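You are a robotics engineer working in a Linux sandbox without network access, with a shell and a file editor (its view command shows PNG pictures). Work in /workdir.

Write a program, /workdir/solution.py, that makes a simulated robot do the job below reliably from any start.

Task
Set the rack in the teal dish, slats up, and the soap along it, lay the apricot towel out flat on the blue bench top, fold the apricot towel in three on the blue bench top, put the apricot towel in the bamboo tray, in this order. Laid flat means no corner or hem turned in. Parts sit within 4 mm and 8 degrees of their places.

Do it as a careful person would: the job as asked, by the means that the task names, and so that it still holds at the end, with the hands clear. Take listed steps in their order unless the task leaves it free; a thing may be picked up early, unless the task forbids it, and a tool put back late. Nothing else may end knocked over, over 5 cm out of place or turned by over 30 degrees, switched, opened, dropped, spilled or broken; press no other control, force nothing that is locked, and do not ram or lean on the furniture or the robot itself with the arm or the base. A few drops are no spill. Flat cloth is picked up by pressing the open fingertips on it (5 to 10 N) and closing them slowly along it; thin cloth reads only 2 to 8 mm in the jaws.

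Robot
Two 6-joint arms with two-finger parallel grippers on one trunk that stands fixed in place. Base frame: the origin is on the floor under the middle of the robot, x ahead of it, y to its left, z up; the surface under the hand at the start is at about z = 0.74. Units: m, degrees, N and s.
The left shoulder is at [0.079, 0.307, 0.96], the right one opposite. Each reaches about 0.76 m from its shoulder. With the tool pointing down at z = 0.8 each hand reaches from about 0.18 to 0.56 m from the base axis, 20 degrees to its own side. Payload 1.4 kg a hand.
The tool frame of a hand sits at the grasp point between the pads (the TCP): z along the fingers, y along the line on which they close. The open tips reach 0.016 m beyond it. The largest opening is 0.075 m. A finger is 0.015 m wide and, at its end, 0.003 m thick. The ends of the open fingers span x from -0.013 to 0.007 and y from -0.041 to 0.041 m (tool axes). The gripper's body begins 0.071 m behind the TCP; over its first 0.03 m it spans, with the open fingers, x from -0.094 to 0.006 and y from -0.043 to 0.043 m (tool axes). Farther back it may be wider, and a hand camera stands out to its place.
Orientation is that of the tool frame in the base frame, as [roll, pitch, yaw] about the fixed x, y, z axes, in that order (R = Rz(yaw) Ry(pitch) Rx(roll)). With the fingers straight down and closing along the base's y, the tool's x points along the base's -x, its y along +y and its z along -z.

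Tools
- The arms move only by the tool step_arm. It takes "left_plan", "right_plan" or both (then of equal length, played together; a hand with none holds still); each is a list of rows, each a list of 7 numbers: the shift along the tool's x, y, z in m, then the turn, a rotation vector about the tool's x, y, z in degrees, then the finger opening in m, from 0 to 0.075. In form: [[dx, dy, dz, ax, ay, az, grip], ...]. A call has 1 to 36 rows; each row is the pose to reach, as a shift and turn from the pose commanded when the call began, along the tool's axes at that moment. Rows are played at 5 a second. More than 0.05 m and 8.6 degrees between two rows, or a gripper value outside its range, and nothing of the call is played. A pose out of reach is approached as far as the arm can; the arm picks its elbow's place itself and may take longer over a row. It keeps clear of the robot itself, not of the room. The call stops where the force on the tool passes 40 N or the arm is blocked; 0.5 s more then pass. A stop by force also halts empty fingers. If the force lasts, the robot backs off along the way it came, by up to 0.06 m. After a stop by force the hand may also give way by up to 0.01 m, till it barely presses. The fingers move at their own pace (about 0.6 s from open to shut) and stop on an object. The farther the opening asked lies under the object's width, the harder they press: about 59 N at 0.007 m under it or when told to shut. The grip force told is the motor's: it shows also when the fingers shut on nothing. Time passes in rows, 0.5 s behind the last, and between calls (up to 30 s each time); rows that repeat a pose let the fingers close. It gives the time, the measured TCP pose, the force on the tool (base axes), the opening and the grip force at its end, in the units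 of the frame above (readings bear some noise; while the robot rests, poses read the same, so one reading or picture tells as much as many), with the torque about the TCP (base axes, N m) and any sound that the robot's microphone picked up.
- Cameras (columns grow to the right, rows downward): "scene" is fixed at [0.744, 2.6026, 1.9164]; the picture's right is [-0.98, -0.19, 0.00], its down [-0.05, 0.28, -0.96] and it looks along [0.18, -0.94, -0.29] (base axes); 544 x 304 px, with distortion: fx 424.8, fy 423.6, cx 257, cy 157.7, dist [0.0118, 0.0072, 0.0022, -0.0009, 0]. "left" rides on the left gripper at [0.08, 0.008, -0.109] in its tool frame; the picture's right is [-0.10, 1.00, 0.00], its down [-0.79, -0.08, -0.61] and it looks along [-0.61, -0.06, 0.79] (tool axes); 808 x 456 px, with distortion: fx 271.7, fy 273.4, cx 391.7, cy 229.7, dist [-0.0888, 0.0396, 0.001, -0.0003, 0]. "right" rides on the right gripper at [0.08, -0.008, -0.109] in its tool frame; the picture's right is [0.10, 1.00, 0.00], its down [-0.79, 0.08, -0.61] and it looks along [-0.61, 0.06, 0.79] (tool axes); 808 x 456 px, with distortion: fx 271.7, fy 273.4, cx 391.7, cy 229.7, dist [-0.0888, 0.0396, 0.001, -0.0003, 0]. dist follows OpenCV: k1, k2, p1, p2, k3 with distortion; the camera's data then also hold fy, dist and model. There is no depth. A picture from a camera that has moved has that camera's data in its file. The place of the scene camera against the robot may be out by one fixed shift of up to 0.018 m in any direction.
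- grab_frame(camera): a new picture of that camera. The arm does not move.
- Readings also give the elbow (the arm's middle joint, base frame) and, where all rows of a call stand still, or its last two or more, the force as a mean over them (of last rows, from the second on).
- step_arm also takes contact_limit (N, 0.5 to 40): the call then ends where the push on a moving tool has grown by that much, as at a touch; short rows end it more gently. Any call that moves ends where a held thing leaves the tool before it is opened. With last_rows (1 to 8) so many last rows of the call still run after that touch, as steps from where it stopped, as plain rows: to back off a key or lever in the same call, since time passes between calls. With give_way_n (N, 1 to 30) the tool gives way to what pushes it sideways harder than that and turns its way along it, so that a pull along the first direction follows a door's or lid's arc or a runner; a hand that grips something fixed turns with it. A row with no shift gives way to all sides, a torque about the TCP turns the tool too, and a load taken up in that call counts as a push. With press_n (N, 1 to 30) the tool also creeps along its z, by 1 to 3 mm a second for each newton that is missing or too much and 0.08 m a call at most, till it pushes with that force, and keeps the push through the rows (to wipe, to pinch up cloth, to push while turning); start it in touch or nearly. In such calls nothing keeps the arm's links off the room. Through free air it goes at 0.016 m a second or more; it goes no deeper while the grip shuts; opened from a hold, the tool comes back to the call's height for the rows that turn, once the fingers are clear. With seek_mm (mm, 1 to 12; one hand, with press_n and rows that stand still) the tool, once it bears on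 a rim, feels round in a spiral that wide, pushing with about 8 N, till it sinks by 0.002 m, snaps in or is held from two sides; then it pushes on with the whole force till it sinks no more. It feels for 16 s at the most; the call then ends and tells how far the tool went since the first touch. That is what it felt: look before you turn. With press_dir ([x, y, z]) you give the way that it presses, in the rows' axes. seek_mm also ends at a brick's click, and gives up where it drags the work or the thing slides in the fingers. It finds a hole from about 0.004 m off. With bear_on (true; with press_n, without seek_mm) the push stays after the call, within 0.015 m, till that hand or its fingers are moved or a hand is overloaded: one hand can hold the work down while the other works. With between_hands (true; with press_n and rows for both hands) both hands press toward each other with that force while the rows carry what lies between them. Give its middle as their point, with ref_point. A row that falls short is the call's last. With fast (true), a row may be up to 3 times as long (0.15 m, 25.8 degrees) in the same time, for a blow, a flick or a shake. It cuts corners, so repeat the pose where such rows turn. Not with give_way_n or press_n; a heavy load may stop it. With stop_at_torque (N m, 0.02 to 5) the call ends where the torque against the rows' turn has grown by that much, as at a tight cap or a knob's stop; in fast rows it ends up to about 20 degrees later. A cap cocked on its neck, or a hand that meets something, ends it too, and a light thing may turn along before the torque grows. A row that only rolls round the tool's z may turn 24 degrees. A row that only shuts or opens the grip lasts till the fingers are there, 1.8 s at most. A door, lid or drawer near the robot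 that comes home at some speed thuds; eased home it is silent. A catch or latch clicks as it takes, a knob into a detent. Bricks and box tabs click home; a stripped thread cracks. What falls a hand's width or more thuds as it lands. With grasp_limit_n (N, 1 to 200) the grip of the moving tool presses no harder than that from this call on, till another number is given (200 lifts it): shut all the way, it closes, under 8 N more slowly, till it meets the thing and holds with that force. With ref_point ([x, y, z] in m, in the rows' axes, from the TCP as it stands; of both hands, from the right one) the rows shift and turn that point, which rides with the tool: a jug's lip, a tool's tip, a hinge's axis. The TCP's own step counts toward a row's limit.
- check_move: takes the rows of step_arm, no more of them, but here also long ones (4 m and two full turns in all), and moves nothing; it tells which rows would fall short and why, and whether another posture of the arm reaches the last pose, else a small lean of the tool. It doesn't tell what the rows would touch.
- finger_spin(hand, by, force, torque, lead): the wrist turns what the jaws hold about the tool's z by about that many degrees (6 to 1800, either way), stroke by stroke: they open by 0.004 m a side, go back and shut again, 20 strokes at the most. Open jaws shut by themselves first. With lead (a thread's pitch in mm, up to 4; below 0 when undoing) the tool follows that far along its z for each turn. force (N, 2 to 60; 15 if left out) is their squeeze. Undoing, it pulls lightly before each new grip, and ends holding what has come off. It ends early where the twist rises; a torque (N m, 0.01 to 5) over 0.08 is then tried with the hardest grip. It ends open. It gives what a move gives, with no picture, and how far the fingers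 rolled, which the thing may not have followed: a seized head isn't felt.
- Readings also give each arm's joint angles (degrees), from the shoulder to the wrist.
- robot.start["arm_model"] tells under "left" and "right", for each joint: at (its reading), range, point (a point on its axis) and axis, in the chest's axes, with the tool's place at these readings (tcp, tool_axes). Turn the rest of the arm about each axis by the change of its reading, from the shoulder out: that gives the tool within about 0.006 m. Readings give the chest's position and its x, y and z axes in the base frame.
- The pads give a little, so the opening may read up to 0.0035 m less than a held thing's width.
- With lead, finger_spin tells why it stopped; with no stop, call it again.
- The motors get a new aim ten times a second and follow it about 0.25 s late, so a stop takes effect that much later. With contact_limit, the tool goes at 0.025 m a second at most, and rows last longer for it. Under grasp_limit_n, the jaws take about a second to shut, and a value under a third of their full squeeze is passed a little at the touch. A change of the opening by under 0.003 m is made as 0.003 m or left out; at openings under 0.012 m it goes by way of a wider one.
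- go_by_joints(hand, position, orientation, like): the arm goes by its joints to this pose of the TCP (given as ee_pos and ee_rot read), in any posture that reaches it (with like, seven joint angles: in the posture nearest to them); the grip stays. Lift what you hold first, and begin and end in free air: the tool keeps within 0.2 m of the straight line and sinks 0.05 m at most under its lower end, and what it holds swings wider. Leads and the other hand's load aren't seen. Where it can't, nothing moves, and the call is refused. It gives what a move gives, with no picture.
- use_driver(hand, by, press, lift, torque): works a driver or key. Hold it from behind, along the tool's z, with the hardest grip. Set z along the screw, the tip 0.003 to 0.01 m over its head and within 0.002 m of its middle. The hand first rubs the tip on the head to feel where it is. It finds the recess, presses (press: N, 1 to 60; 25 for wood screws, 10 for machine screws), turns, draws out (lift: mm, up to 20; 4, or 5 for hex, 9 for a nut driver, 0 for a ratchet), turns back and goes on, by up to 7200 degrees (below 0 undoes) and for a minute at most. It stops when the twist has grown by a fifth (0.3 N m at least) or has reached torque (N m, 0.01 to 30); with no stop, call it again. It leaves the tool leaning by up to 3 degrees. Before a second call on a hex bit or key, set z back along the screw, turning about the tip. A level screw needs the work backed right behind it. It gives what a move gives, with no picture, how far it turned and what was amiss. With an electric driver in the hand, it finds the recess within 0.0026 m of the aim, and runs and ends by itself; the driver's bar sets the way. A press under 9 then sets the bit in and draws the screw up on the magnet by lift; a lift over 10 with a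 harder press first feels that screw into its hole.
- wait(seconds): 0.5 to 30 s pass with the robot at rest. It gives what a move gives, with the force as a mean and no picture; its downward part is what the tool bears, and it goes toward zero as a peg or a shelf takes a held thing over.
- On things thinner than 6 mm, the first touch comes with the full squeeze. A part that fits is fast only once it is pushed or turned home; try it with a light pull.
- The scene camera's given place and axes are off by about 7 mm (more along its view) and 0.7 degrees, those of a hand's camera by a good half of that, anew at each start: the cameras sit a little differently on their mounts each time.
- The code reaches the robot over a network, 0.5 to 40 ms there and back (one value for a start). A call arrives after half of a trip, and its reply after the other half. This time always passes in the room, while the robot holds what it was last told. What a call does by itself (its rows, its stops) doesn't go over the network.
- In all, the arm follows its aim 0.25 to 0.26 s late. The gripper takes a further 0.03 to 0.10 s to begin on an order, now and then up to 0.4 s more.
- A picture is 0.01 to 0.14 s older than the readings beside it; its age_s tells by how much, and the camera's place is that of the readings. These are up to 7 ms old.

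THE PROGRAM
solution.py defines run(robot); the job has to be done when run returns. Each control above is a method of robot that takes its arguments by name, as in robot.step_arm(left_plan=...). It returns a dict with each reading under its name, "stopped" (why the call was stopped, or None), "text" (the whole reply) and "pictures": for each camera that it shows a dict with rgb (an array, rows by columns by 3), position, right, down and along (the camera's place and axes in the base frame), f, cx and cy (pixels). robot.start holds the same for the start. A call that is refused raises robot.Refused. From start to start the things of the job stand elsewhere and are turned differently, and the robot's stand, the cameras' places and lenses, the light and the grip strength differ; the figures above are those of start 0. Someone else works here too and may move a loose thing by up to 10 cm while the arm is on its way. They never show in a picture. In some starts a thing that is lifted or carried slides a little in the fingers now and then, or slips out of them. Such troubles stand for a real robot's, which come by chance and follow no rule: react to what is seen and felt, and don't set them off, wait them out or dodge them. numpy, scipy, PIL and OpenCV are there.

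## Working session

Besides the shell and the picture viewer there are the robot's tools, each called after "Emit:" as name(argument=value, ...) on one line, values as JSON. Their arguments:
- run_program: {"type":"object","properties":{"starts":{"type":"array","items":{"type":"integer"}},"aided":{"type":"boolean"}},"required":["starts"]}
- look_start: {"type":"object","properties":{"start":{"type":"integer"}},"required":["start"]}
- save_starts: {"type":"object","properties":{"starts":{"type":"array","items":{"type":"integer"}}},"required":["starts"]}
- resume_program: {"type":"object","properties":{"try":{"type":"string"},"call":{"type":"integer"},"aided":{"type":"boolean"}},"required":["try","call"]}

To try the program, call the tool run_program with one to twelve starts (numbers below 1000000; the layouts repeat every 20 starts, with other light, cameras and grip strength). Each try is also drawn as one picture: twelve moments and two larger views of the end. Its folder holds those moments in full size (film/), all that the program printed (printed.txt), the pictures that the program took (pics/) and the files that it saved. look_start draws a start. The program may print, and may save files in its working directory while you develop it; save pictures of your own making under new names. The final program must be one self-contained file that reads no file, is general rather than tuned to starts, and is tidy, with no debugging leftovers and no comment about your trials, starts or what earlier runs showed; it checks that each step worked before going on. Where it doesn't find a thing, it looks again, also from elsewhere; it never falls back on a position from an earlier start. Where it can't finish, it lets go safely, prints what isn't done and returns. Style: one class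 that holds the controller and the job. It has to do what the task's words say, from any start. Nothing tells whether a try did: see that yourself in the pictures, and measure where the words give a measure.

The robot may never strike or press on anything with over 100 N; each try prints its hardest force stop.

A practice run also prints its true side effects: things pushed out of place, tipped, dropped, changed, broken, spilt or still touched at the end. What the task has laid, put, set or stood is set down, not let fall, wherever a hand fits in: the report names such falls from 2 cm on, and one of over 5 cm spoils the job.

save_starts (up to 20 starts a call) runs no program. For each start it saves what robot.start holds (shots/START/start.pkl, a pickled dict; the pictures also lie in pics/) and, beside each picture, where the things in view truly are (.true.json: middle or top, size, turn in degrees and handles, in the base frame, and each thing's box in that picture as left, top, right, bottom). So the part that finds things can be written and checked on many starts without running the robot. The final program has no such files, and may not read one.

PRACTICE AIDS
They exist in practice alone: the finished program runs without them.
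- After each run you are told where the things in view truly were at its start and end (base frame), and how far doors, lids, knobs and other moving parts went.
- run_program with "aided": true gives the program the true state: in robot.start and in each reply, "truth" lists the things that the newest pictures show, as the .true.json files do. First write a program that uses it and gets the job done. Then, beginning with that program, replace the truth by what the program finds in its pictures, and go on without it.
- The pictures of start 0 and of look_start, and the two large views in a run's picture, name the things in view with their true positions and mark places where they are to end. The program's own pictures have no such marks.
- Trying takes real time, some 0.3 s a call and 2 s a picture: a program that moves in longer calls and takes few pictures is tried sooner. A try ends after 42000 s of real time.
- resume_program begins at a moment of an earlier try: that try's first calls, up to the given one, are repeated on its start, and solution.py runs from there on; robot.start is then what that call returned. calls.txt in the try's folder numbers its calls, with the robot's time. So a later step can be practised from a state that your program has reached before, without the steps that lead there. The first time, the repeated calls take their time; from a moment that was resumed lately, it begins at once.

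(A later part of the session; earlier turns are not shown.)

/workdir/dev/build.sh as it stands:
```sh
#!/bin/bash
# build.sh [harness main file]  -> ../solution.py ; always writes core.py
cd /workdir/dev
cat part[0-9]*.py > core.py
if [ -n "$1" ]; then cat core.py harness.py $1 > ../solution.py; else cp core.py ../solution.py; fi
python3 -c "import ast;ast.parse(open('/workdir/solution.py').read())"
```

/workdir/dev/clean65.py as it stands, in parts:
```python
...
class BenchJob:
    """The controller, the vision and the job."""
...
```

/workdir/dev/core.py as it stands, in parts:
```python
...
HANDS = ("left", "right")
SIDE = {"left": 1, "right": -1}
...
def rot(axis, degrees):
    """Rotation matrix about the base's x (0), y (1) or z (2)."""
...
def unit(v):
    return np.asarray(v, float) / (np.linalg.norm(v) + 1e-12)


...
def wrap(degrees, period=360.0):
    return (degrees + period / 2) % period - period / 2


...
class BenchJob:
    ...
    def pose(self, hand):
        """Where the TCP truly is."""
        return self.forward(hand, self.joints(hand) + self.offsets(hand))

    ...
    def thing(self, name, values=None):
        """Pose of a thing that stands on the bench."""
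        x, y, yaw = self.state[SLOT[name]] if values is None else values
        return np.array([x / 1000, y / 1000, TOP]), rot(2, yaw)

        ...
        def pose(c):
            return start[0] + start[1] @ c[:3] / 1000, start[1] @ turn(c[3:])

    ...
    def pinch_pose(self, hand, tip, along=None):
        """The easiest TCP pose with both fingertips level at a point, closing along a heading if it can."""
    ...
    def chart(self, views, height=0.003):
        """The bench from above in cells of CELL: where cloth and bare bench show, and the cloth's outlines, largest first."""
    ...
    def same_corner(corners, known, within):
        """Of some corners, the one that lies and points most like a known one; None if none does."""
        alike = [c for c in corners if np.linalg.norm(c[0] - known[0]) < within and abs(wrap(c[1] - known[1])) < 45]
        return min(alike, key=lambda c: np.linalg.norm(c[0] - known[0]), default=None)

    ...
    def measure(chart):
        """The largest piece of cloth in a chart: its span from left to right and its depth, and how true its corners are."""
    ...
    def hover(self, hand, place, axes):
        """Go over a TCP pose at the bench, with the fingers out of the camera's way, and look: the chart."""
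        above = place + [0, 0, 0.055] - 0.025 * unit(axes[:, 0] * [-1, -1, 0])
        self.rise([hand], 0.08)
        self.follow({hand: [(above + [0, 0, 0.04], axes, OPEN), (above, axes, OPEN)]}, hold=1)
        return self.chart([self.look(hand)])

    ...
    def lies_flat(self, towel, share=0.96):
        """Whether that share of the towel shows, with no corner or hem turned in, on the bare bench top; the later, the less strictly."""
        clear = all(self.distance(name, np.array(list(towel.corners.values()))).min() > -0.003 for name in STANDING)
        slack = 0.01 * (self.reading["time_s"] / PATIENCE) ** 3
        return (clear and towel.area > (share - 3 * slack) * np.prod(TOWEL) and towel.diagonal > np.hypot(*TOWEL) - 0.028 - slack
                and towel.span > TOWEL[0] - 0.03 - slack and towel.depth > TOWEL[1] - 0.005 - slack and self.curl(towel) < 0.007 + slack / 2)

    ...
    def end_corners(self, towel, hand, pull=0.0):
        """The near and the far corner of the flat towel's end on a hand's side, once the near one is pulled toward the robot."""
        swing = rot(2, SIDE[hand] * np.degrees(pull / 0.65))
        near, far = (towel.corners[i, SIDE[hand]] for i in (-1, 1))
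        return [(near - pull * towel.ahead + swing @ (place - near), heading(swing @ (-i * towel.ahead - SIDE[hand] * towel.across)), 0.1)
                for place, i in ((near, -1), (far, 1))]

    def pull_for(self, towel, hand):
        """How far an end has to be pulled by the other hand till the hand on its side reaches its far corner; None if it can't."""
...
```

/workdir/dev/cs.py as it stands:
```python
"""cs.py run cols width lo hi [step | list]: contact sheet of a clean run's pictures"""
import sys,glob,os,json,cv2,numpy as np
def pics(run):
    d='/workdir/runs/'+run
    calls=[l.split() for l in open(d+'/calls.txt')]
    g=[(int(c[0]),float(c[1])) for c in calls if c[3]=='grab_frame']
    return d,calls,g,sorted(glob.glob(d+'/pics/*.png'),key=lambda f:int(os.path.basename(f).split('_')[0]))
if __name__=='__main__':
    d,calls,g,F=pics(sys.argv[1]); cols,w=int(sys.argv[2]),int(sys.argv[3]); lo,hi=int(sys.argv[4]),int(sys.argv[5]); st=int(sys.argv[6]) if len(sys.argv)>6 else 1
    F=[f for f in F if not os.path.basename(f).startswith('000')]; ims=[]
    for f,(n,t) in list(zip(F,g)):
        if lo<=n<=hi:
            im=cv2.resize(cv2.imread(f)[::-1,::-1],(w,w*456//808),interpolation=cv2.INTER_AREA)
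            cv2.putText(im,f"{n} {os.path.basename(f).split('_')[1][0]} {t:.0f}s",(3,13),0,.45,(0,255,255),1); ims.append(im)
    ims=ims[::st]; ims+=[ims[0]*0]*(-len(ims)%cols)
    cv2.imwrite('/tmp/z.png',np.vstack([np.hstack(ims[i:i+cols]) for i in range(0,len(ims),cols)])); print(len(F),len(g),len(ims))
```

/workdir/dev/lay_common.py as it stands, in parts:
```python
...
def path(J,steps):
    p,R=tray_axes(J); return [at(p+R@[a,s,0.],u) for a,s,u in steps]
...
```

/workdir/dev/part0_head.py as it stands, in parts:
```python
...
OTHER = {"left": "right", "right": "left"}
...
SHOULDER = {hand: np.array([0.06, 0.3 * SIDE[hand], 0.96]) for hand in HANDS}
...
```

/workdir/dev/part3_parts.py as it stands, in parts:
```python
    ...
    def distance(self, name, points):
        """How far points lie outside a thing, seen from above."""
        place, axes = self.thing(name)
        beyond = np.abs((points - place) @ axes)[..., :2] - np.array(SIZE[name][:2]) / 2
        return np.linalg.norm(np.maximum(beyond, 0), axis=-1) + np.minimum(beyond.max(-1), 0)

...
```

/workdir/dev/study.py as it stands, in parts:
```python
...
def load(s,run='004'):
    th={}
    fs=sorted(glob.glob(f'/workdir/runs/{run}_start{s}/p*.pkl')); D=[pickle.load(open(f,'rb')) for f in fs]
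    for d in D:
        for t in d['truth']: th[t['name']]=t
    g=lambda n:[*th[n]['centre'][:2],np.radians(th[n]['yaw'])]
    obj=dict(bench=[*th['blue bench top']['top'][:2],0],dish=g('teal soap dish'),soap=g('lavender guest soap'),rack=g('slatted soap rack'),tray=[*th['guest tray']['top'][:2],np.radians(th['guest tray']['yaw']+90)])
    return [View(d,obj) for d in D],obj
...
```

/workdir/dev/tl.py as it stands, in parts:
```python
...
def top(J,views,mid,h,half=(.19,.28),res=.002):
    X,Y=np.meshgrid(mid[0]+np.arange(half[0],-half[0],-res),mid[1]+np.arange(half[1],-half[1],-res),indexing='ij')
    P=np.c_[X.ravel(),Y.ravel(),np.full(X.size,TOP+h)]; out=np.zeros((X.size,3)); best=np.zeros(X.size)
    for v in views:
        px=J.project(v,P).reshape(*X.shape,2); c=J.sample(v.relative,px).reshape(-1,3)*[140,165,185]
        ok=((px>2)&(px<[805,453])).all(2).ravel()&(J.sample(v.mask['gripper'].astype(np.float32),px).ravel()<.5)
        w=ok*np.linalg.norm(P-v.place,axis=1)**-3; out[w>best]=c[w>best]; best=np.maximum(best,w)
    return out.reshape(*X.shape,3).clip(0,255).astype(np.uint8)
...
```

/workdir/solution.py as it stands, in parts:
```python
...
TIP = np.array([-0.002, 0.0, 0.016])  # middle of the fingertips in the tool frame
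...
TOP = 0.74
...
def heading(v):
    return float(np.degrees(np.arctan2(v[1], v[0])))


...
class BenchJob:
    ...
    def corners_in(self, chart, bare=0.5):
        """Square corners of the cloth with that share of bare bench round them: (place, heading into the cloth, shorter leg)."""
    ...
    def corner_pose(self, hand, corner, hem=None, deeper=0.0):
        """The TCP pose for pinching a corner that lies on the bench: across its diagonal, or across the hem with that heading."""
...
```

```bash
cd /workdir/dev; export PYTHONPATH=$PYTHONPATH:.:/tmp; cat > /tmp/q2.py <<'E'
from tl import *
np.set_printoptions(precision=3,suppress=True)
for d in sorted(glob.glob('/workdir/runs/065_*'))+sorted(glob.glob('/workdir/runs/061_*')):
    run=os.path.basename(d); d,calls,g,F=pics(run); T=dict(g); H={a[0]:os.path.basename(f)[:-4].split('_')[1][0] for a,f in zip(g,F[3:])}
    if run[-3:] not in sys.argv[1:]: continue
    for n in sorted(T):
        if n<15 or T[n]>1100: continue
        if [H.get(n+k) for k in (0,1,3,4)]==list('lrlr'):
            L=[load(run,n+k) for k in (0,1,3,4)]; J=L[-1][0]; V=[l[1] for l in L]; w=J.measure(J.chart(V))
            if w is None or not J.lies_flat(w,.94): continue
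            o=[]
            for h in HANDS:
                p=J.pull_for(w,h)
                if p is None: o.append((h,None)); continue
                near,far=J.end_corners(w,h)[0],J.end_corners(w,h,p)[1]
                o.append((h,round(p,2),'near',near[0][:2],'far',far[0][:2],'gap near %.3f far %.3f'%tuple(min(J.distance(k,c[0]) for k in('basket','tray')) for c in (near,far))))
            print(run[-3:],n,T[n],'basket',J.thing('basket')[0][:2],*o,sep=' | ',flush=True)
E
python3 /tmp/q2.py 705 716 711 713 707 719 708 & python3 /tmp/q2.py 625 635 633 706 715 709 702 704; wait
```

```text
702 | 258 | 384.8 | basket | [ 0.334 -0.38 ] | ('left', np.float64(0.0), 'near', array([0.446, 0.149]), 'far', array([0.704, 0.169]), 'gap near 0.233 far 0.278') | ('right', None)
705 | 264 | 369.6 | basket | [ 0.586 -0.252] | ('left', None) | ('right', np.float64(0.08), 'near', array([ 0.532, -0.071]), 'far', array([ 0.7  , -0.117]), 'gap near 0.061 far 0.059')
704 | 183 | 302.2 | basket | [ 0.349 -0.438] | ('left', np.float64(0.0), 'near', array([0.445, 0.151]), 'far', array([0.703, 0.169]), 'gap near 0.141 far 0.181') | ('right', None)
705 | 459 | 729.7 | basket | [ 0.586 -0.251] | ('left', None) | ('right', np.float64(0.07), 'near', array([ 0.529, -0.082]), 'far', array([ 0.709, -0.127]), 'gap near 0.050 far 0.051')
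706 | 248 | 383.4 | basket | [ 0.51  -0.345] | ('left', np.float64(0.0), 'near', array([0.44 , 0.249]), 'far', array([0.7  , 0.275]), 'gap near 0.034 far 0.100') | ('right', np.float64(0.0), 'near', array([ 0.448, -0.171]), 'far', array([ 0.71 , -0.165]), 'gap near 0.075 far 0.168')
709 | 312 | 512.1 | basket | [ 0.429 -0.432] | ('left', np.float64(0.0), 'near', array([0.45 , 0.158]), 'far', array([0.704, 0.172]), 'gap near 0.101 far 0.105') | ('right', None)
707 | 242 | 373.5 | basket | [ 0.531 -0.322] | ('left', None) | ('right', np.float64(0.03), 'near', array([ 0.5  , -0.132]), 'far', array([ 0.727, -0.158]), 'gap near 0.086 far 0.114')
715 | 354 | 554.4 | basket | [ 0.479 -0.445] | ('left', np.float64(0.07), 'near', array([0.537, 0.14 ]), 'far', array([0.726, 0.182]), 'gap near 0.140 far 0.111') | ('right', None)
625 | 307 | 429.8 | basket | [ 0.579 -0.252] | ('left', None) | ('right', np.float64(0.09), 'near', array([ 0.527, -0.072]), 'far', array([ 0.697, -0.119]), 'gap near 0.061 far 0.058')
708 | 442 | 748.8 | basket | [ 0.521 -0.434] | ('left', np.float64(0.02), 'near', array([0.477, 0.127]), 'far', array([0.714, 0.147]), 'gap near 0.128 far 0.126') | ('right', None)
625 | 335 | 486.7 | basket | [ 0.579 -0.252] | ('left', None) | ('right', np.float64(0.08), 'near', array([ 0.529, -0.083]), 'far', array([ 0.706, -0.125]), 'gap near 0.051 far 0.054')
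708 | 469 | 783.3 | basket | [ 0.522 -0.434] | ('left', np.float64(0.02), 'near', array([0.483, 0.144]), 'far', array([0.717, 0.15 ]), 'gap near 0.112 far 0.124') | ('right', None)
708 | 497 | 841.7 | basket | [ 0.521 -0.434] | ('left', np.float64(0.03), 'near', array([0.487, 0.132]), 'far', array([0.717, 0.14 ]), 'gap near 0.124 far 0.132') | ('right', None)
633 | 188 | 283.1 | basket | [ 0.523 -0.281] | ('left', None) | ('right', np.float64(0.08), 'near', array([ 0.538, -0.114]), 'far', array([ 0.713, -0.158]), 'gap near 0.068 far 0.088')
711 | 341 | 476.1 | basket | [ 0.477 -0.254] | ('left', None) | ('right', np.float64(0.06), 'near', array([ 0.507, -0.1  ]), 'far', array([ 0.705, -0.133]), 'gap near 0.055 far 0.124')
713 | 570 | 909.7 | basket | [ 0.524 -0.284] | ('left', None) | ('right', np.float64(0.07), 'near', array([ 0.53, -0.12]), 'far', array([ 0.717, -0.16 ]), 'gap near 0.064 far 0.091')
716 | 186 | 288.6 | basket | [ 0.595 -0.261] | ('left', None) | ('right', np.float64(0.06), 'near', array([ 0.509, -0.101]), 'far', array([ 0.707, -0.136]), 'gap near 0.075 far 0.035')
719 | 346 | 533.4 | basket | [ 0.487 -0.296] | ('left', None) | ('right', np.float64(0.06), 'near', array([ 0.522, -0.103]), 'far', array([ 0.713, -0.143]), 'gap near 0.087 far 0.145')
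635 | 545 | 939.6 | basket | [ 0.48  -0.447] | ('left', np.float64(0.06), 'near', array([0.546, 0.148]), 'far', array([0.732, 0.186]), 'gap near 0.129 far 0.106') | ('right', None)
```

```bash
cd /workdir/dev; export PYTHONPATH=$PYTHONPATH:.:/tmp; cat > /tmp/q3.py <<'E'
from tl import *
np.set_printoptions(precision=3,suppress=True)
run='065_start705'
L=[load(run,459+k) for k in (0,1,3,4)]; J=L[-1][0]; w=J.measure(J.chart([l[1] for l in L])); hem=heading(w.ahead)
print('basket',J.thing('basket')[0],heading(J.thing('basket')[1][:,0]),'corners',w.corners,'hem',hem)
ims=[]
for n in (525,527):
    J,v=load(run,n)[:2]; ch=J.chart([v]); print(n,'basket',J.thing('basket')[0],heading(J.thing('basket')[1][:,0]),'seen',list(v.seen),'tip',J.tip('right'),'cam',v.place)
    for c in J.corners_in(ch,0.2):
        p=J.corner_pose('right',c,hem)
        s=''
        if p:
            tip=p[0]+p[1]@TIP
            s=('tip',tip,'gap',J.distance('basket',tip),'fingers',[round(float(J.distance('basket',tip+k*.023*p[1][:,1])),3) for k in(-1,1)],'body',[(round(float(J.distance('basket',q)),3),round(q[2]-TOP,3)) for q in (tip-b*p[1][:,2] for b in (.03,.06,.09))],'tilt',np.degrees(np.arccos(-p[1][2,2])).round())
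        print('   ',c,'gap %.3f'%J.distance('basket',c[0]),s)
    im=cv2.imread(glob.glob(f'/workdir/runs/{run}/pics/{577 if n==525 else 579}_right.png')[0]); ims.append(im)
    t=np.ascontiguousarray(top(J,[v],np.array([.65,-.1,TOP]),.003,(.228,.404),.001)[...,::-1])[:456,:808]; ims.append(t)
cv2.imwrite('/tmp/z.png',np.vstack([np.hstack(ims[:2]),np.hstack(ims[2:])]))
E
python3 /tmp/q3.py; sed -n '/def chart(/,/def edge_near/p' ../solution.py | head -130; sed -n '/def distance(/,/^$/p' ../solution.py;  sed -n '/def site(/,/^$/p' ../solution.py
```

```text
basket [ 0.586 -0.251  0.74 ] -14.46993494504042 corners {(-1, -1): array([ 0.529, -0.082,  0.74 ]), (-1, 1): array([0.531, 0.344, 0.74 ]), (1, -1): array([ 0.783, -0.1  ,  0.74 ]), (1, 1): array([0.787, 0.35 , 0.74 ])} hem 0.0
525 basket [ 0.586 -0.251  0.74 ] -14.439080324117386 seen ['bench'] tip [ 0.577 -0.266  0.931] cam [ 0.455 -0.282  1.018]
    (array([0.8 , 0.3 , 0.74]), np.float64(-139.68486757217673), np.float64(0.1)) gap 0.487 
527 basket [ 0.586 -0.251  0.74 ] -14.44065034566871 seen ['bench'] tip [ 0.659 -0.148  0.793] cam [ 0.53  -0.21   0.838]
    (array([ 0.551, -0.123,  0.74 ]), np.float64(57.402980958983676), np.float64(0.06)) gap 0.015 ('tip', array([ 0.567, -0.102,  0.74 ]), 'gap', np.float64(0.03914262318125794), 'fingers', [0.016, 0.062], 'body', [(0.038, np.float64(0.029)), (0.038, np.float64(0.058)), (0.037, np.float64(0.087))], 'tilt', np.float64(15.0))
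    (array([0.804, 0.302, 0.74 ]), np.float64(-138.8063079400085), np.float64(0.085)) gap 0.490 
    def chart(self, views, height=0.003):
        """The bench from above in cells of CELL: where cloth and bare bench show, and the cloth's outlines, largest first."""
        origin = self.thing("bench")[0][:2] - np.array(SIZE["bench"][:2]) / 2
        shape = (np.array(SIZE["bench"][:2]) / CELL).astype(int)
        points = np.c_[origin + np.indices(shape).reshape(2, -1).T * CELL, np.full(shape.prod(), TOP + height)]
        plain = (np.min([self.distance(name, points) for name in STANDING], 0) > 0.015).reshape(shape)
        beside_basket = (self.distance("basket", points) < 0.02).reshape(shape)
        votes, pale_votes = np.zeros((2, *shape))
        orange, whitish = np.zeros((2, *shape), bool)
        for view in views:
            pixels = self.project(view, points).reshape(*shape, 2)
            r, g, b = np.moveaxis(self.sample(view.relative, pixels), 2, 0)
            inside = ((pixels > 2) & (pixels < np.array(view.relative.shape[1::-1]) - 3)).all(2)
            towel, bright = (inside & (self.sample(view.mask[name].astype(np.float32), pixels) > 0.5)
                             for name in ("towel", "wood or towel"))
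            warm = inside & plain & (r > 1.62 * b) & (r > 1.08 * g) & (g > 1.15 * b) & (r > 0.8)
            bare = inside & (r < 1.62 * b) & (b > 0.3) & (b > 0.8 * g) & ~towel
            pale = inside & (r > 1.2 * b) & (g > 1.04 * b) & (b > 0.5)
            weight = np.linalg.norm(points - view.place, axis=1).reshape(shape) ** -3
            votes += ((towel | warm) * 1.0 - bare) * weight
            pale_votes += ((towel | warm | pale) * 1.0 - (bare & ~pale)) * weight
            orange |= towel | (bright & plain)
            whitish |= inside & (r > 1.12 * b) & (b > 0.6)
        cloth = cv2.morphologyEx((votes > 0).astype(np.uint8), cv2.MORPH_OPEN, np.ones((2, 2), np.uint8))
        between = cv2.morphologyEx(cloth, cv2.MORPH_CLOSE, cv2.getStructuringElement(cv2.MORPH_ELLIPSE, (21, 21))) > 0
        stripe = (whitish & between) | ((pale_votes > 0) & plain & (cv2.dilate(cloth, np.ones((9, 9), np.uint8)) > 0))
        count, labels = cv2.connectedComponents(cloth | stripe)
        share = np.bincount(labels[orange], minlength=count) / np.bincount(labels.ravel())
        cloth = cv2.morphologyEx(((share > 0.15)[labels] & (labels > 0)).astype(np.uint8), cv2.MORPH_CLOSE, np.ones((3, 3), np.uint8))
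        contours = sorted(cv2.findContours(cloth, cv2.RETR_EXTERNAL, cv2.CHAIN_APPROX_NONE)[0], key=cv2.contourArea, reverse=True)
        return SimpleNamespace(views=views, origin=origin, cloth=cloth, bare=((votes < 0) | beside_basket) & (cloth == 0),
                               outlines=[origin + c[:, 0, ::-1] * CELL for c in contours if cv2.contourArea(c) * CELL ** 2 > 0.0012])

    @staticmethod
    def cells(chart, layer, points):
        """A layer of a chart at points; False off the chart."""
        index = np.round((np.atleast_2d(points)[:, :2] - chart.origin) / CELL).astype(int)
        inside = ((index >= 0) & (index < layer.shape)).all(1)
        return inside & (layer[tuple(np.where(inside, index.T, 0))] > 0)

    def fit_corner(self, chart, point, inward):
        """The square wedge near a point and a heading that best fits the cloth: (misfit, apex, heading)."""
        leg = np.array([[a, b] for a in np.arange(0.014, 0.05, 0.003) for b in (0.002, 0.005, -0.002, -0.005)])
        marks = np.vstack([leg, leg[:, ::-1]])
        shifts = (np.indices((13, 13)).reshape(2, -1).T - 6) * CELL
        fits = []
        for way in inward + np.arange(-20, 21, 4):
            points = point + shifts[:, None] + marks @ rot(2, way - 45)[:2, :2].T
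            misfit = (self.cells(chart, chart.cloth, points.reshape(-1, 2)).reshape(len(shifts), -1) != (marks.min(1) > 0)).mean(1)
            fits += [(misfit.min(), point + shifts[misfit == misfit.min()].mean(0), way)]
        return min(fits, key=lambda fit: fit[0])

    def corners_in(self, chart, bare=0.5):
        """Square corners of the cloth with that share of bare bench round them: (place, heading into the cloth, shorter leg)."""
        found, steps = [], np.arange(0.0, 0.1, 0.005)[:, None]
        for outline in chart.outlines:
            ring = np.vstack([outline, outline[:1]])
            marks = np.r_[0, np.cumsum(np.linalg.norm(np.diff(ring, axis=0), axis=1))]
            line = np.stack([np.interp(np.arange(0, marks[-1], CELL), marks, ring[:, k]) for k in range(2)], 1)
            ahead, behind = np.roll(line, -15, 0) - line, np.roll(line, 15, 0) - line
            sharp = (ahead * behind).sum(1) / (np.linalg.norm(ahead, axis=1) * np.linalg.norm(behind, axis=1) + 1e-9)
            for i in np.flatnonzero((sharp > -0.55) & (sharp >= np.max([np.roll(sharp, k) for k in range(-10, 11)], 0))):
                misfit, apex, inward = self.fit_corner(chart, line[i], heading(unit(ahead[i]) + unit(behind[i])))
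                u, v = rot(2, inward - 45)[:2, :2].T
                sides = [[apex + steps * a + aside * b for aside in (0.007, -0.009)] for a, b in ((u, v), (v, u))]
                clear = min(self.cells(chart, chart.bare, outside[:8]).mean() for _, outside in sides)
                legs = [np.argmin(np.r_[(self.cells(chart, chart.cloth, inside) & ~self.cells(chart, chart.cloth, outside))[3:], False]) + 3
                        for inside, outside in sides]
                if misfit < 0.15 and clear > bare:
                    found.append((at(apex, 0.0), wrap(inward), min(legs) * 0.005))
        return found

    @staticmethod
    def same_corner(corners, known, within):
        """Of some corners, the one that lies and points most like a known one; None if none does."""
        alike = [c for c in corners if np.linalg.norm(c[0] - known[0]) < within and abs(wrap(c[1] - known[1])) < 45]
        return min(alike, key=lambda c: np.linalg.norm(c[0] - known[0]), default=None)

    def edge_near(self, chart, point, outward, on_bench=True):
    def distance(self, name, points):
        """How far points lie outside a thing, seen from above."""
        place, axes = self.thing(name)
        beyond = np.abs((points - place) @ axes)[..., :2] - np.array(SIZE[name][:2]) / 2
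        return np.linalg.norm(np.maximum(beyond, 0), axis=-1) + np.minimum(beyond.max(-1), 0)

    def site(self):
        """The middle of the towel's near edge when it lies flat, with the end away from the dish in reach of both hands."""
        x, y, _ = self.thing("dish")[0]
        aside = (0.06 + 0.5 * max(0.0, x - 0.37)) * (1 if y > -0.07 else -1)
        return self.free_spot(TOWEL[::-1], 0.0, (0.44 + TOWEL[1] / 2, aside)) - [TOWEL[1] / 2, 0, 0]
```

View /tmp/z.png

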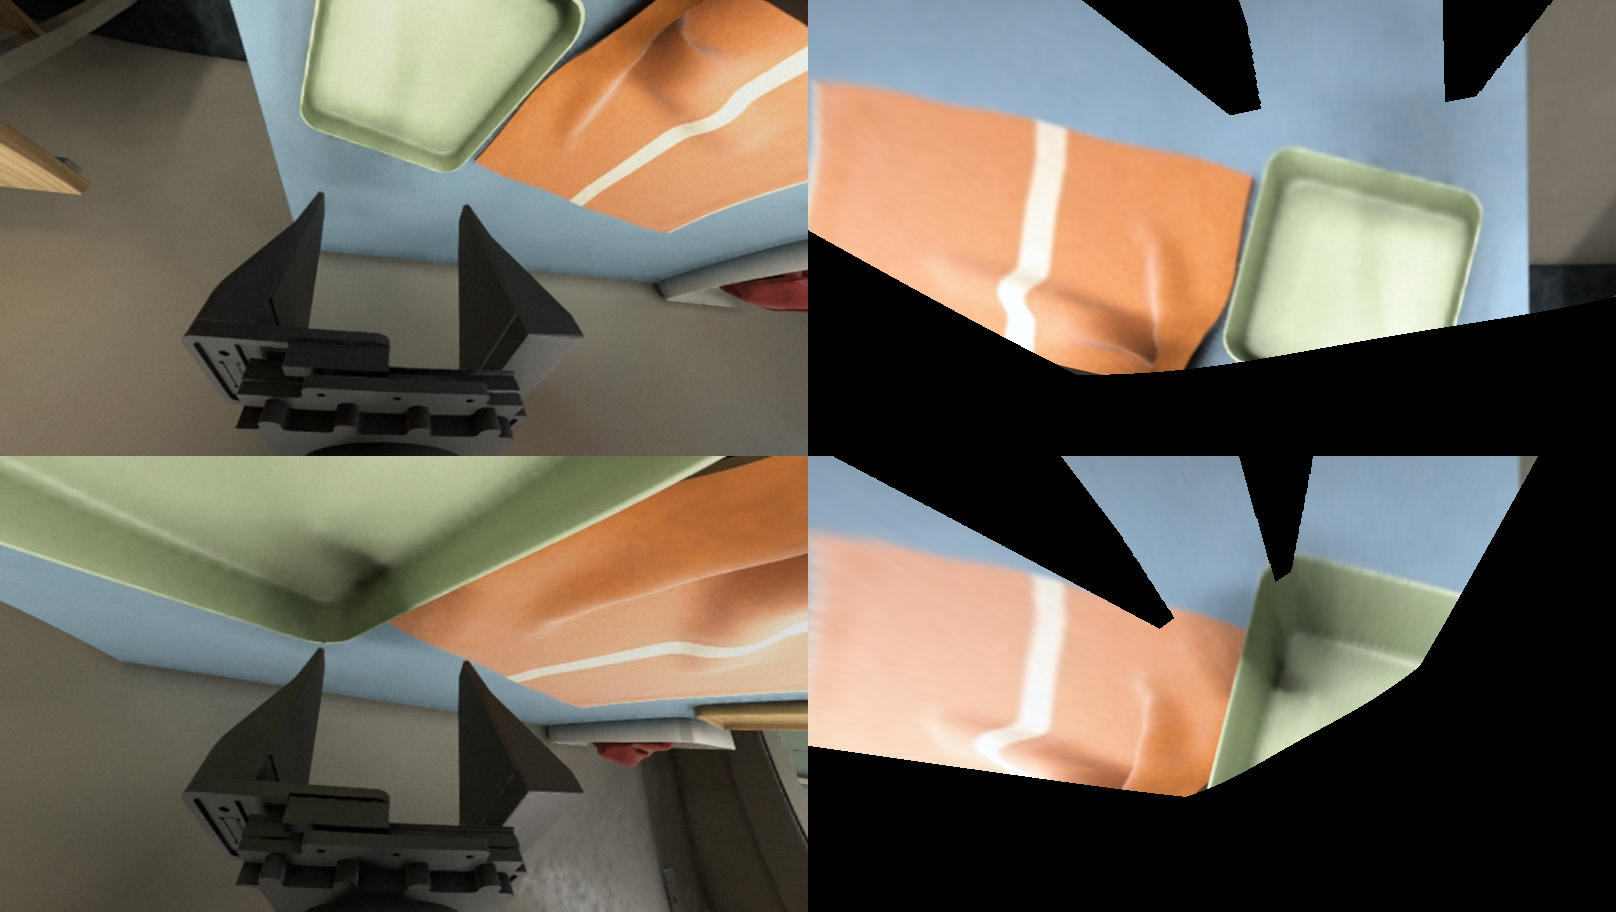

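```bash
cd /workdir/dev; export PYTHONPATH=$PYTHONPATH:.:/tmp; mkdir -p old65; cp part*.py old65/; F=$(grep -l "def corner_pose" part*.py); G=$(grep -l "def take_anywhere" part*.py); H=$(grep -l "def take_corner" part*.py); echo $F $G $H; cat clean.sh; head -20 core.py | cut -c1-150; python3 - $F $G $H <<'E'
import sys
def sub(f,a,b):
    s=open(f).read(); assert s.count(a)==1,(f,a,s.count(a)); open(f,'w').write(s.replace(a,b))
F,G,H=sys.argv[1:]
sub(F,'''            return self.pinch_pose(hand, place + (0.034 + deeper) * rot(2, inward)[:, 0], inward + 90 + 12 * SIDE[hand])
''','''            return self.pose_off_basket(hand, place + (0.034 + deeper) * rot(2, inward)[:, 0], inward + 90 + 12 * SIDE[hand])
''')
sub(F,'''        return self.pinch_pose(hand, tip, inward - 22 * sense)
''','''        return self.pose_off_basket(hand, tip, inward - 22 * sense)
''')
sub(F,'''    def corner_pose(self''','''    def pose_off_basket(self, hand, tip, along):
        """The pose for a pinch at a point, moved off the basket so that the jaws can't catch its wall; None if that is too near."""
        gap = self.distance("basket", tip)
        if abs(gap) < 0.024:
            return None
        away = (self.distance("basket", tip + 0.001 * np.eye(3)) - gap) / 0.001 * np.sign(gap)
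        return self.pinch_pose(hand, tip + away * max(0.0, BASKET_CLEAR - abs(gap)), along)

    def corner_pose(self''')
sub(H,'''            again = self.same_corner(self.corners_in(self.hover(hand, *self.corner_pose(hand, corner, hem)), 0.2), corner, 0.035)
''','''            pose = self.corner_pose(hand, corner, hem)
            again = pose and self.same_corner(self.corners_in(self.hover(hand, *pose), 0.2), corner, 0.035)
''')
sub(G,'''                  and min(abs(self.distance(name, p)) for name in ("tray", "basket")) > 0.035]''','''                  and abs(self.distance("tray", p)) > 0.035 and abs(self.distance("basket", p)) > BASKET_CLEAR]''')
E
grep -n "^STANDING\|^CAMERA_CLEAR" part*.py
```

```text
part6_spread.py part6_spread.py part6_spread.py
#!/bin/bash
cd /workdir/dev; ./build.sh; grep -v '^ *self\.note(' core.py > ../solution.py
python3 - <<'P'
import ast,re
s=open('/workdir/solution.py').read(); t=ast.parse(s)
assert 'note(' not in s
names=[n.name for n in ast.walk(t) if isinstance(n,ast.FunctionDef)]
for n in names:
    if len(re.findall(r'\b'+n+r'\b',s))<2: print('unused def',n)
for n in t.body:
    if isinstance(n,ast.Assign):
        for x in ast.walk(n.targets[0]):
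            if isinstance(x,ast.Name) and len(re.findall(r'\b'+x.id+r'\b',s))<2: print('unused const',x.id)
for f in ast.walk(t):
    if isinstance(f,ast.FunctionDef):
        st={x.id for x in ast.walk(f) if isinstance(x,ast.Name) and isinstance(x.ctx,ast.Store)}|{a.arg for a in f.args.args}
        ld={x.id for x in ast.walk(f) if isinstance(x,ast.Name) and isinstance(x.ctx,ast.Load)}
        if st-ld-{'_','self'}: print('unused var',f.name,st-ld-{'_','self'})
for a in set(re.findall(r'(?:view|self)\.(\w+)',s)):
    if len(re.findall(r'\b'+a+r'\b',s))<2: print('lone attr',a)
print(len(s.splitlines()),'lines; longest',max(map(len,s.splitlines())))
P
"""Soap dish and guest towel job for a robot with two soft arms and hand cameras.

The arms' readings are some degrees and millimetres off, so every picture is also used to
refine a model of each arm and its camera against the bench's edges and the things on it.
All poses in the job are true poses in the base frame; the model turns them into readings.
"""
from types import SimpleNamespace

import cv2
import numpy as np
from scipy.linalg import block_diag
from scipy.spatial.transform import Rotation

HANDS = ("left", "right")
SIDE = {"left": 1, "right": -1}
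OTHER = {"left": "right", "right": "left"}

STEPS = ("the rack in the dish", "the soap on the rack", "the towel laid flat", "the towel folded", "the towel in the tray")
PATIENCE = 3000.0  # seconds after which the towel is not laid out anew

part0_head.py:42:STANDING = {"dish": 0.052, "tray": 0.02, "basket": 0.036}  # heights of what the towel has to keep off
```

```bash
cd /workdir/dev; export PYTHONPATH=$PYTHONPATH:.:/tmp; sed -i '42a BASKET_CLEAR = 0.05  # how far the middle of a pinch keeps from the basket'"'"'s wall' part0_head.py; ./clean.sh; diff clean65.py ../solution.py; cat > /tmp/q4.py <<'E'
from tl import *
np.set_printoptions(precision=3,suppress=True)
def show(J,hand,c,hem,tag):
    new=J.corner_pose(hand,c,hem); J.pose_off_basket=J.pinch_pose; old=J.corner_pose(hand,c,hem); del J.pose_off_basket
    t=lambda p: None if p is None else ((p[0]+p[1]@TIP)[:2],round(float(J.distance('basket',p[0]+p[1]@TIP)),3))
    same=(old is None and new is None) or (old is not None and new is not None and np.allclose(old[0],new[0]) and np.allclose(old[1],new[1]))
    print(tag,hand,c[0][:2],'same' if same else (t(old),'->',t(new)))
for run,n in (('065_start705',459),('065_start716',186),('065_start711',341),('065_start706',248),('065_start713',570),('061_start625',335)):
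    L=[load(run,n+k) for k in (0,1,3,4)]; J=L[-1][0]; w=J.measure(J.chart([l[1] for l in L])); hem=heading(w.ahead)
    P={h:J.pull_for(w,h) for h in HANDS}; print(run,P)
    for h in HANDS:
        if P[h] is None: continue
        show(J,OTHER[h],J.end_corners(w,h)[0],hem,' near'); far=J.end_corners(w,h,P[h])[1]; show(J,h,far,hem,' far')
        if h=='right':
            for dy in (.015,.03,.045): show(J,h,(far[0]-[.009,dy,0],*far[1:]),hem,'  far, seen nearer the basket')
    for c in J.corners_in(w.chart):
        if abs(c[1])<100: show(J,'left' if c[0][1]>0 else 'right',c,None,' diag')
E
python3 /tmp/q4.py
```

```text
unused def __init__
2027 lines; longest 147
42a43
> BASKET_CLEAR = 0.05  # how far the middle of a pinch keeps from the basket's wall
1544a1546,1553
>     def pose_off_basket(self, hand, tip, along):
>         """The pose for a pinch at a point, moved off the basket so that the jaws can't catch its wall; None if that is too near."""
>         gap = self.distance("basket", tip)
>         if abs(gap) < 0.024:
>             return None
>         away = (self.distance("basket", tip + 0.001 * np.eye(3)) - gap) / 0.001 * np.sign(gap)
>         return self.pinch_pose(hand, tip + away * max(0.0, BASKET_CLEAR - abs(gap)), along)
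> 
1549c1558
<             return self.pinch_pose(hand, place + (0.034 + deeper) * rot(2, inward)[:, 0], inward + 90 + 12 * SIDE[hand])
---
>             return self.pose_off_basket(hand, place + (0.034 + deeper) * rot(2, inward)[:, 0], inward + 90 + 12 * SIDE[hand])
1552c1561
<         return self.pinch_pose(hand, tip, inward - 22 * sense)
---
>         return self.pose_off_basket(hand, tip, inward - 22 * sense)
1571c1580,1581
<             again = self.same_corner(self.corners_in(self.hover(hand, *self.corner_pose(hand, corner, hem)), 0.2), corner, 0.035)
---
>             pose = self.corner_pose(hand, corner, hem)
>             again = pose and self.same_corner(self.corners_in(self.hover(hand, *pose), 0.2), corner, 0.035)
1605c1615
<                   and min(abs(self.distance(name, p)) for name in ("tray", "basket")) > 0.035]
---
>                   and abs(self.distance("tray", p)) > 0.035 and abs(self.distance("basket", p)) > BASKET_CLEAR]
065_start705 {'left': None, 'right': np.float64(0.07)}
 near left [ 0.529 -0.082] same
 far right [ 0.709 -0.127] same
  far, seen nearer the basket right [ 0.7   -0.142] ((array([ 0.682, -0.123]), 0.049), '->', (array([ 0.683, -0.121]), 0.05))
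  far, seen nearer the basket right [ 0.7   -0.157] ((array([ 0.682, -0.138]), 0.034), '->', (array([ 0.686, -0.122]), 0.05))
  far, seen nearer the basket right [ 0.7   -0.172] ((array([ 0.682, -0.153]), 0.019), '->', None)
 diag right [ 0.528 -0.083] same
 diag left [0.533 0.346] same
065_start716 {'left': None, 'right': None}
 diag right [ 0.51  -0.101] same
 diag left [0.512 0.334] same
065_start711 {'left': None, 'right': np.float64(0.06)}
 near left [ 0.507 -0.1  ] same
 far right [ 0.705 -0.133] same
  far, seen nearer the basket right [ 0.696 -0.148] same
  far, seen nearer the basket right [ 0.696 -0.163] same
  far, seen nearer the basket right [ 0.696 -0.178] same
 diag right [ 0.514 -0.102] same
 diag left [0.516 0.337] same
065_start706 {'left': np.float64(0.0), 'right': np.float64(0.0)}
 near right [0.44  0.249] same
 far left [0.7   0.275] same
 near left [ 0.448 -0.171] same
 far right [ 0.71  -0.165] same
  far, seen nearer the basket right [ 0.701 -0.18 ] same
  far, seen nearer the basket right [ 0.701 -0.195] same
  far, seen nearer the basket right [ 0.701 -0.21 ] same
 diag right [ 0.45  -0.171] same
 diag left [0.437 0.25 ] same
065_start713 {'left': None, 'right': np.float64(0.07)}
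 near left [ 0.53 -0.12] same
 far right [ 0.717 -0.16 ] same
  far, seen nearer the basket right [ 0.708 -0.175] same
  far, seen nearer the basket right [ 0.708 -0.19 ] same
  far, seen nearer the basket right [ 0.708 -0.205] same
 diag right [ 0.526 -0.113] same
 diag left [0.54  0.314] same
061_start625 {'left': None, 'right': np.float64(0.08)}
 near left [ 0.529 -0.083] same
 far right [ 0.706 -0.125] same
  far, seen nearer the basket right [ 0.697 -0.14 ] same
  far, seen nearer the basket right [ 0.697 -0.155] ((array([ 0.679, -0.135]), 0.037), '->', (array([ 0.682, -0.123]), 0.05))
  far, seen nearer the basket right [ 0.697 -0.17 ] ((array([ 0.679, -0.15 ]), 0.023), '->', None)
 diag right [ 0.523 -0.086] same
 diag left [0.519 0.344] same
```

```bash
cd /workdir/dev; export PYTHONPATH=$PYTHONPATH:.:/tmp; cat > /tmp/q5.py <<'E'
from tl import *
np.set_printoptions(precision=3,suppress=True)
for run,n in (('065_start716',186),('065_start705',459)):
    L=[load(run,n+k) for k in (0,1,3,4)]; J=L[-1][0]; w=J.measure(J.chart([l[1] for l in L])); hem=heading(w.ahead)
    print(run,'basket',J.thing('basket')[0],heading(J.thing('basket')[1][:,0]))
    for pull in np.arange(.04,.115,.01):
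        near,far=J.end_corners(w,'right',pull); place,inward,_=far
        sense=np.sign(wrap(hem-inward,180)); tip=place+.017*rot(2,inward-45*sense)[:,0]+.02*rot(2,inward+45*sense)[:,0]
        old=J.pinch_pose('right',tip,inward-22*sense)
        fg=None if old is None else [round(float(J.distance('basket',tip+k*.023*old[1][:,1])),3) for k in(-1,1)]
        print(' pull %.2f'%pull,tip[:2],'gap %.3f'%J.distance('basket',tip),'old',old is not None,'fingers',fg,'new',J.corner_pose('right',far,hem) is not None,'near',J.corner_pose('left',near,hem) is not None)
# where the far pinch was aimed in the tries on these layouts
import json
for run in ('065_start716','065_start705','061_start625','065_start711'):
    d,calls,g,F=pics(run)
    for (n,t),f in zip(g,F[3:]):
        if 'right' in f and 150<t<1000:
            p=json.load(open(f[:-3]+'json'))
            if p['position'][2]<.87 and p['position'][0]>.5:
                J,v=load(run,n)[:2]; pl,ax=J.pose('right'); tip=J.tip('right')+.025*unit(ax[:,0]*[-1,-1,0])
                print(run,n,t,'aim',tip,'gap %.3f'%J.distance('basket',tip),'fingers',[round(float(J.distance('basket',tip+k*.023*ax[:,1])),3) for k in(-1,1)])
E
python3 /tmp/q5.py
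```

```text
065_start716 basket [ 0.595 -0.261  0.74 ] 11.870791371476868
 pull 0.04 [ 0.709 -0.11 ] gap 0.050 old False fingers None new False near True
 pull 0.05 [ 0.699 -0.113] gap 0.040 old False fingers None new False near True
 pull 0.06 [ 0.689 -0.117] gap 0.031 old True fingers [0.017, 0.052] new False near True
 pull 0.07 [ 0.679 -0.121] gap 0.023 old True fingers [0.006, 0.046] new False near True
 pull 0.08 [ 0.668 -0.124] gap 0.019 old True fingers [-0.003, 0.042] new False near True
 pull 0.09 [ 0.658 -0.128] gap 0.018 old True fingers [-0.005, 0.041] new False near True
 pull 0.10 [ 0.647 -0.131] gap 0.017 old True fingers [-0.006, 0.04] new False near True
 pull 0.11 [ 0.637 -0.135] gap 0.015 old True fingers [-0.008, 0.038] new False near True
065_start705 basket [ 0.586 -0.251  0.74 ] -14.46993494504042
 pull 0.04 [ 0.722 -0.097] gap 0.083 old False fingers None new False near True
 pull 0.05 [ 0.712 -0.1  ] gap 0.077 old False fingers None new False near True
 pull 0.06 [ 0.702 -0.104] gap 0.071 old False fingers None new False near True
 pull 0.07 [ 0.691 -0.108] gap 0.065 old True fingers [0.049, 0.081] new True near True
 pull 0.08 [ 0.681 -0.111] gap 0.059 old True fingers [0.043, 0.075] new True near True
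 pull 0.09 [ 0.671 -0.115] gap 0.053 old True fingers [0.037, 0.069] new True near True
 pull 0.10 [ 0.66  -0.118] gap 0.047 old True fingers [0.033, 0.061] new True near True
 pull 0.11 [ 0.649 -0.122] gap 0.041 old True fingers [0.021, 0.061] new True near True
065_start716 209 319.5 aim [ 0.681 -0.115  0.798] gap 0.030 fingers [0.011, 0.052]
065_start705 282 397.0 aim [ 0.69  -0.107  0.799] gap 0.066 fingers [0.051, 0.082]
065_start705 436 678.1 aim [ 0.484 -0.024  0.894] gap 0.110 fingers [0.109, 0.115]
065_start705 527 798.7 aim [ 0.682 -0.139  0.793] gap 0.033 fingers [0.014, 0.051]
061_start625 356 516.5 aim [ 0.682 -0.107  0.802] gap 0.065 fingers [0.049, 0.081]
065_start711 362 505.8 aim [ 0.681 -0.135  0.797] gap 0.101 fingers [0.094, 0.112]
```

```bash
cd /workdir/dev; export PYTHONPATH=$PYTHONPATH:.:/tmp; python3 - <<'E'
s=open('part6_spread.py').read()
a=s.index('    def pose_off_basket'); b=s.index('    def corner_pose')
s=s[:a]+'''    def pose_off_basket(self, hand, tip, along):
        """The pose for a pinch at a point, or a little beside it where the jaws might catch the basket's wall; None if they still would."""
        gap, aside = self.distance("basket", tip), unit(np.cross([0, 0, 1], tip - SHOULDER[hand]))  # this way the reach stays the same
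        tip = tip + aside * np.copysign(np.clip(BASKET_CLEAR - gap, 0.0, 0.013), self.distance("basket", tip + 0.01 * aside) - gap)
        return self.pinch_pose(hand, tip, along) if abs(self.distance("basket", tip)) > 0.025 else None

'''+s[b:]
open('part6_spread.py','w').write(s)
E
sed -i 's/^BASKET_CLEAR = 0.05 .*/BASKET_CLEAR = 0.05  # how far the middle of a pinch should keep from the basket'"'"'s wall/' part0_head.py
./clean.sh; python3 /tmp/q4.py | grep -v "same$"; python3 /tmp/q5.py | head -9; diff clean61.py ../runs/061_start625/solution.py
```

```text
unused def __init__
2025 lines; longest 147
065_start705 {'left': None, 'right': np.float64(0.07)}
  far, seen nearer the basket right [ 0.7   -0.142] ((array([ 0.682, -0.123]), 0.049), '->', (array([ 0.682, -0.121]), 0.05))
  far, seen nearer the basket right [ 0.7   -0.157] ((array([ 0.682, -0.138]), 0.034), '->', (array([ 0.679, -0.125]), 0.045))
  far, seen nearer the basket right [ 0.7   -0.172] ((array([ 0.682, -0.153]), 0.019), '->', (array([ 0.679, -0.14 ]), 0.031))
065_start716 {'left': None, 'right': np.float64(0.05)}
 far right [ 0.718 -0.132] (None, '->', (array([ 0.696, -0.104]), 0.046))
  far, seen nearer the basket right [ 0.709 -0.147] ((array([ 0.69 , -0.128]), 0.023), '->', (array([ 0.687, -0.116]), 0.031))
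  far, seen nearer the basket right [ 0.709 -0.162] ((array([ 0.69 , -0.143]), 0.017), '->', None)
  far, seen nearer the basket right [ 0.709 -0.177] ((array([ 0.69 , -0.158]), 0.014), '->', None)
065_start711 {'left': None, 'right': np.float64(0.06)}
065_start706 {'left': np.float64(0.0), 'right': np.float64(0.0)}
065_start713 {'left': None, 'right': np.float64(0.07)}
061_start625 {'left': None, 'right': np.float64(0.08)}
  far, seen nearer the basket right [ 0.697 -0.155] ((array([ 0.679, -0.135]), 0.037), '->', (array([ 0.676, -0.123]), 0.048))
  far, seen nearer the basket right [ 0.697 -0.17 ] ((array([ 0.679, -0.15 ]), 0.023), '->', (array([ 0.676, -0.138]), 0.034))
065_start716 basket [ 0.595 -0.261  0.74 ] 11.870791371476868
 pull 0.04 [ 0.709 -0.11 ] gap 0.050 old False fingers None new False near True
 pull 0.05 [ 0.699 -0.113] gap 0.040 old False fingers None new True near True
 pull 0.06 [ 0.689 -0.117] gap 0.031 old True fingers [0.017, 0.052] new True near True
 pull 0.07 [ 0.679 -0.121] gap 0.023 old True fingers [0.006, 0.046] new True near True
 pull 0.08 [ 0.668 -0.124] gap 0.019 old True fingers [-0.003, 0.042] new True near True
 pull 0.09 [ 0.658 -0.128] gap 0.018 old True fingers [-0.005, 0.041] new True near True
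 pull 0.10 [ 0.647 -0.131] gap 0.017 old True fingers [-0.006, 0.04] new True near True
 pull 0.11 [ 0.637 -0.135] gap 0.015 old True fingers [-0.008, 0.038] new True near True
1983a1984,1987
> class PracticeOver(BaseException):
>     pass
> 
> 
1985c1989,2002
<     BenchJob(robot).run()
---
>     import time
>     begun = time.time()
> 
>     class Timed(BenchJob):
>         def look(self, hand):
>             if time.time() - begun > 74 * 60:
>                 raise PracticeOver
>             return super().look(hand)
> 
>     try:
>         Timed(robot).run()
>     except PracticeOver:
>         print("CUT OFF: the time for practice is up")
>     print("real seconds", round(time.time() - begun))
```

Emit:
save_starts(starts=[716])

```text
shots/716: start.pkl, pics/000_scene.true.json, pics/000_right.true.json, pics/000_left.true.json
```

```bash
cd /workdir/dev; cp ../solution.py clean66.py; python3 - <<'E'
s=open('/workdir/dev/clean66.py').read()
old='def run(robot):\n    BenchJob(robot).run()\n'
assert s.endswith(old)
s=s[:-len(old)]+'''class PracticeOver(BaseException):
    pass


def run(robot):
    import time
    begun = time.time()

    class Timed(BenchJob):
        def look(self, hand):
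            if time.time() - begun > 63 * 60:
                raise PracticeOver
            return super().look(hand)

    try:
        Timed(robot).run()
    except PracticeOver:
        print("CUT OFF: the time for practice is up")
    print("real seconds", round(time.time() - begun))
'''
open('/workdir/solution.py','w').write(s)
E
python3 -m py_compile ../solution.py && diff clean65.py clean66.py
```

```text
42a43
> BASKET_CLEAR = 0.05  # how far the middle of a pinch should keep from the basket's wall
1544a1546,1551
>     def pose_off_basket(self, hand, tip, along):
>         """The pose for a pinch at a point, or a little beside it where the jaws might catch the basket's wall; None if they still would."""
>         gap, aside = self.distance("basket", tip), unit(np.cross([0, 0, 1], tip - SHOULDER[hand]))  # this way the reach stays the same
>         tip = tip + aside * np.copysign(np.clip(BASKET_CLEAR - gap, 0.0, 0.013), self.distance("basket", tip + 0.01 * aside) - gap)
>         return self.pinch_pose(hand, tip, along) if abs(self.distance("basket", tip)) > 0.025 else None
> 
1549c1556
<             return self.pinch_pose(hand, place + (0.034 + deeper) * rot(2, inward)[:, 0], inward + 90 + 12 * SIDE[hand])
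---
>             return self.pose_off_basket(hand, place + (0.034 + deeper) * rot(2, inward)[:, 0], inward + 90 + 12 * SIDE[hand])
1552c1559
<         return self.pinch_pose(hand, tip, inward - 22 * sense)
---
>         return self.pose_off_basket(hand, tip, inward - 22 * sense)
1571c1578,1579
<             again = self.same_corner(self.corners_in(self.hover(hand, *self.corner_pose(hand, corner, hem)), 0.2), corner, 0.035)
---
>             pose = self.corner_pose(hand, corner, hem)
>             again = pose and self.same_corner(self.corners_in(self.hover(hand, *pose), 0.2), corner, 0.035)
1605c1613
<                   and min(abs(self.distance(name, p)) for name in ("tray", "basket")) > 0.035]
---
>                   and abs(self.distance("tray", p)) > 0.035 and abs(self.distance("basket", p)) > BASKET_CLEAR]
```

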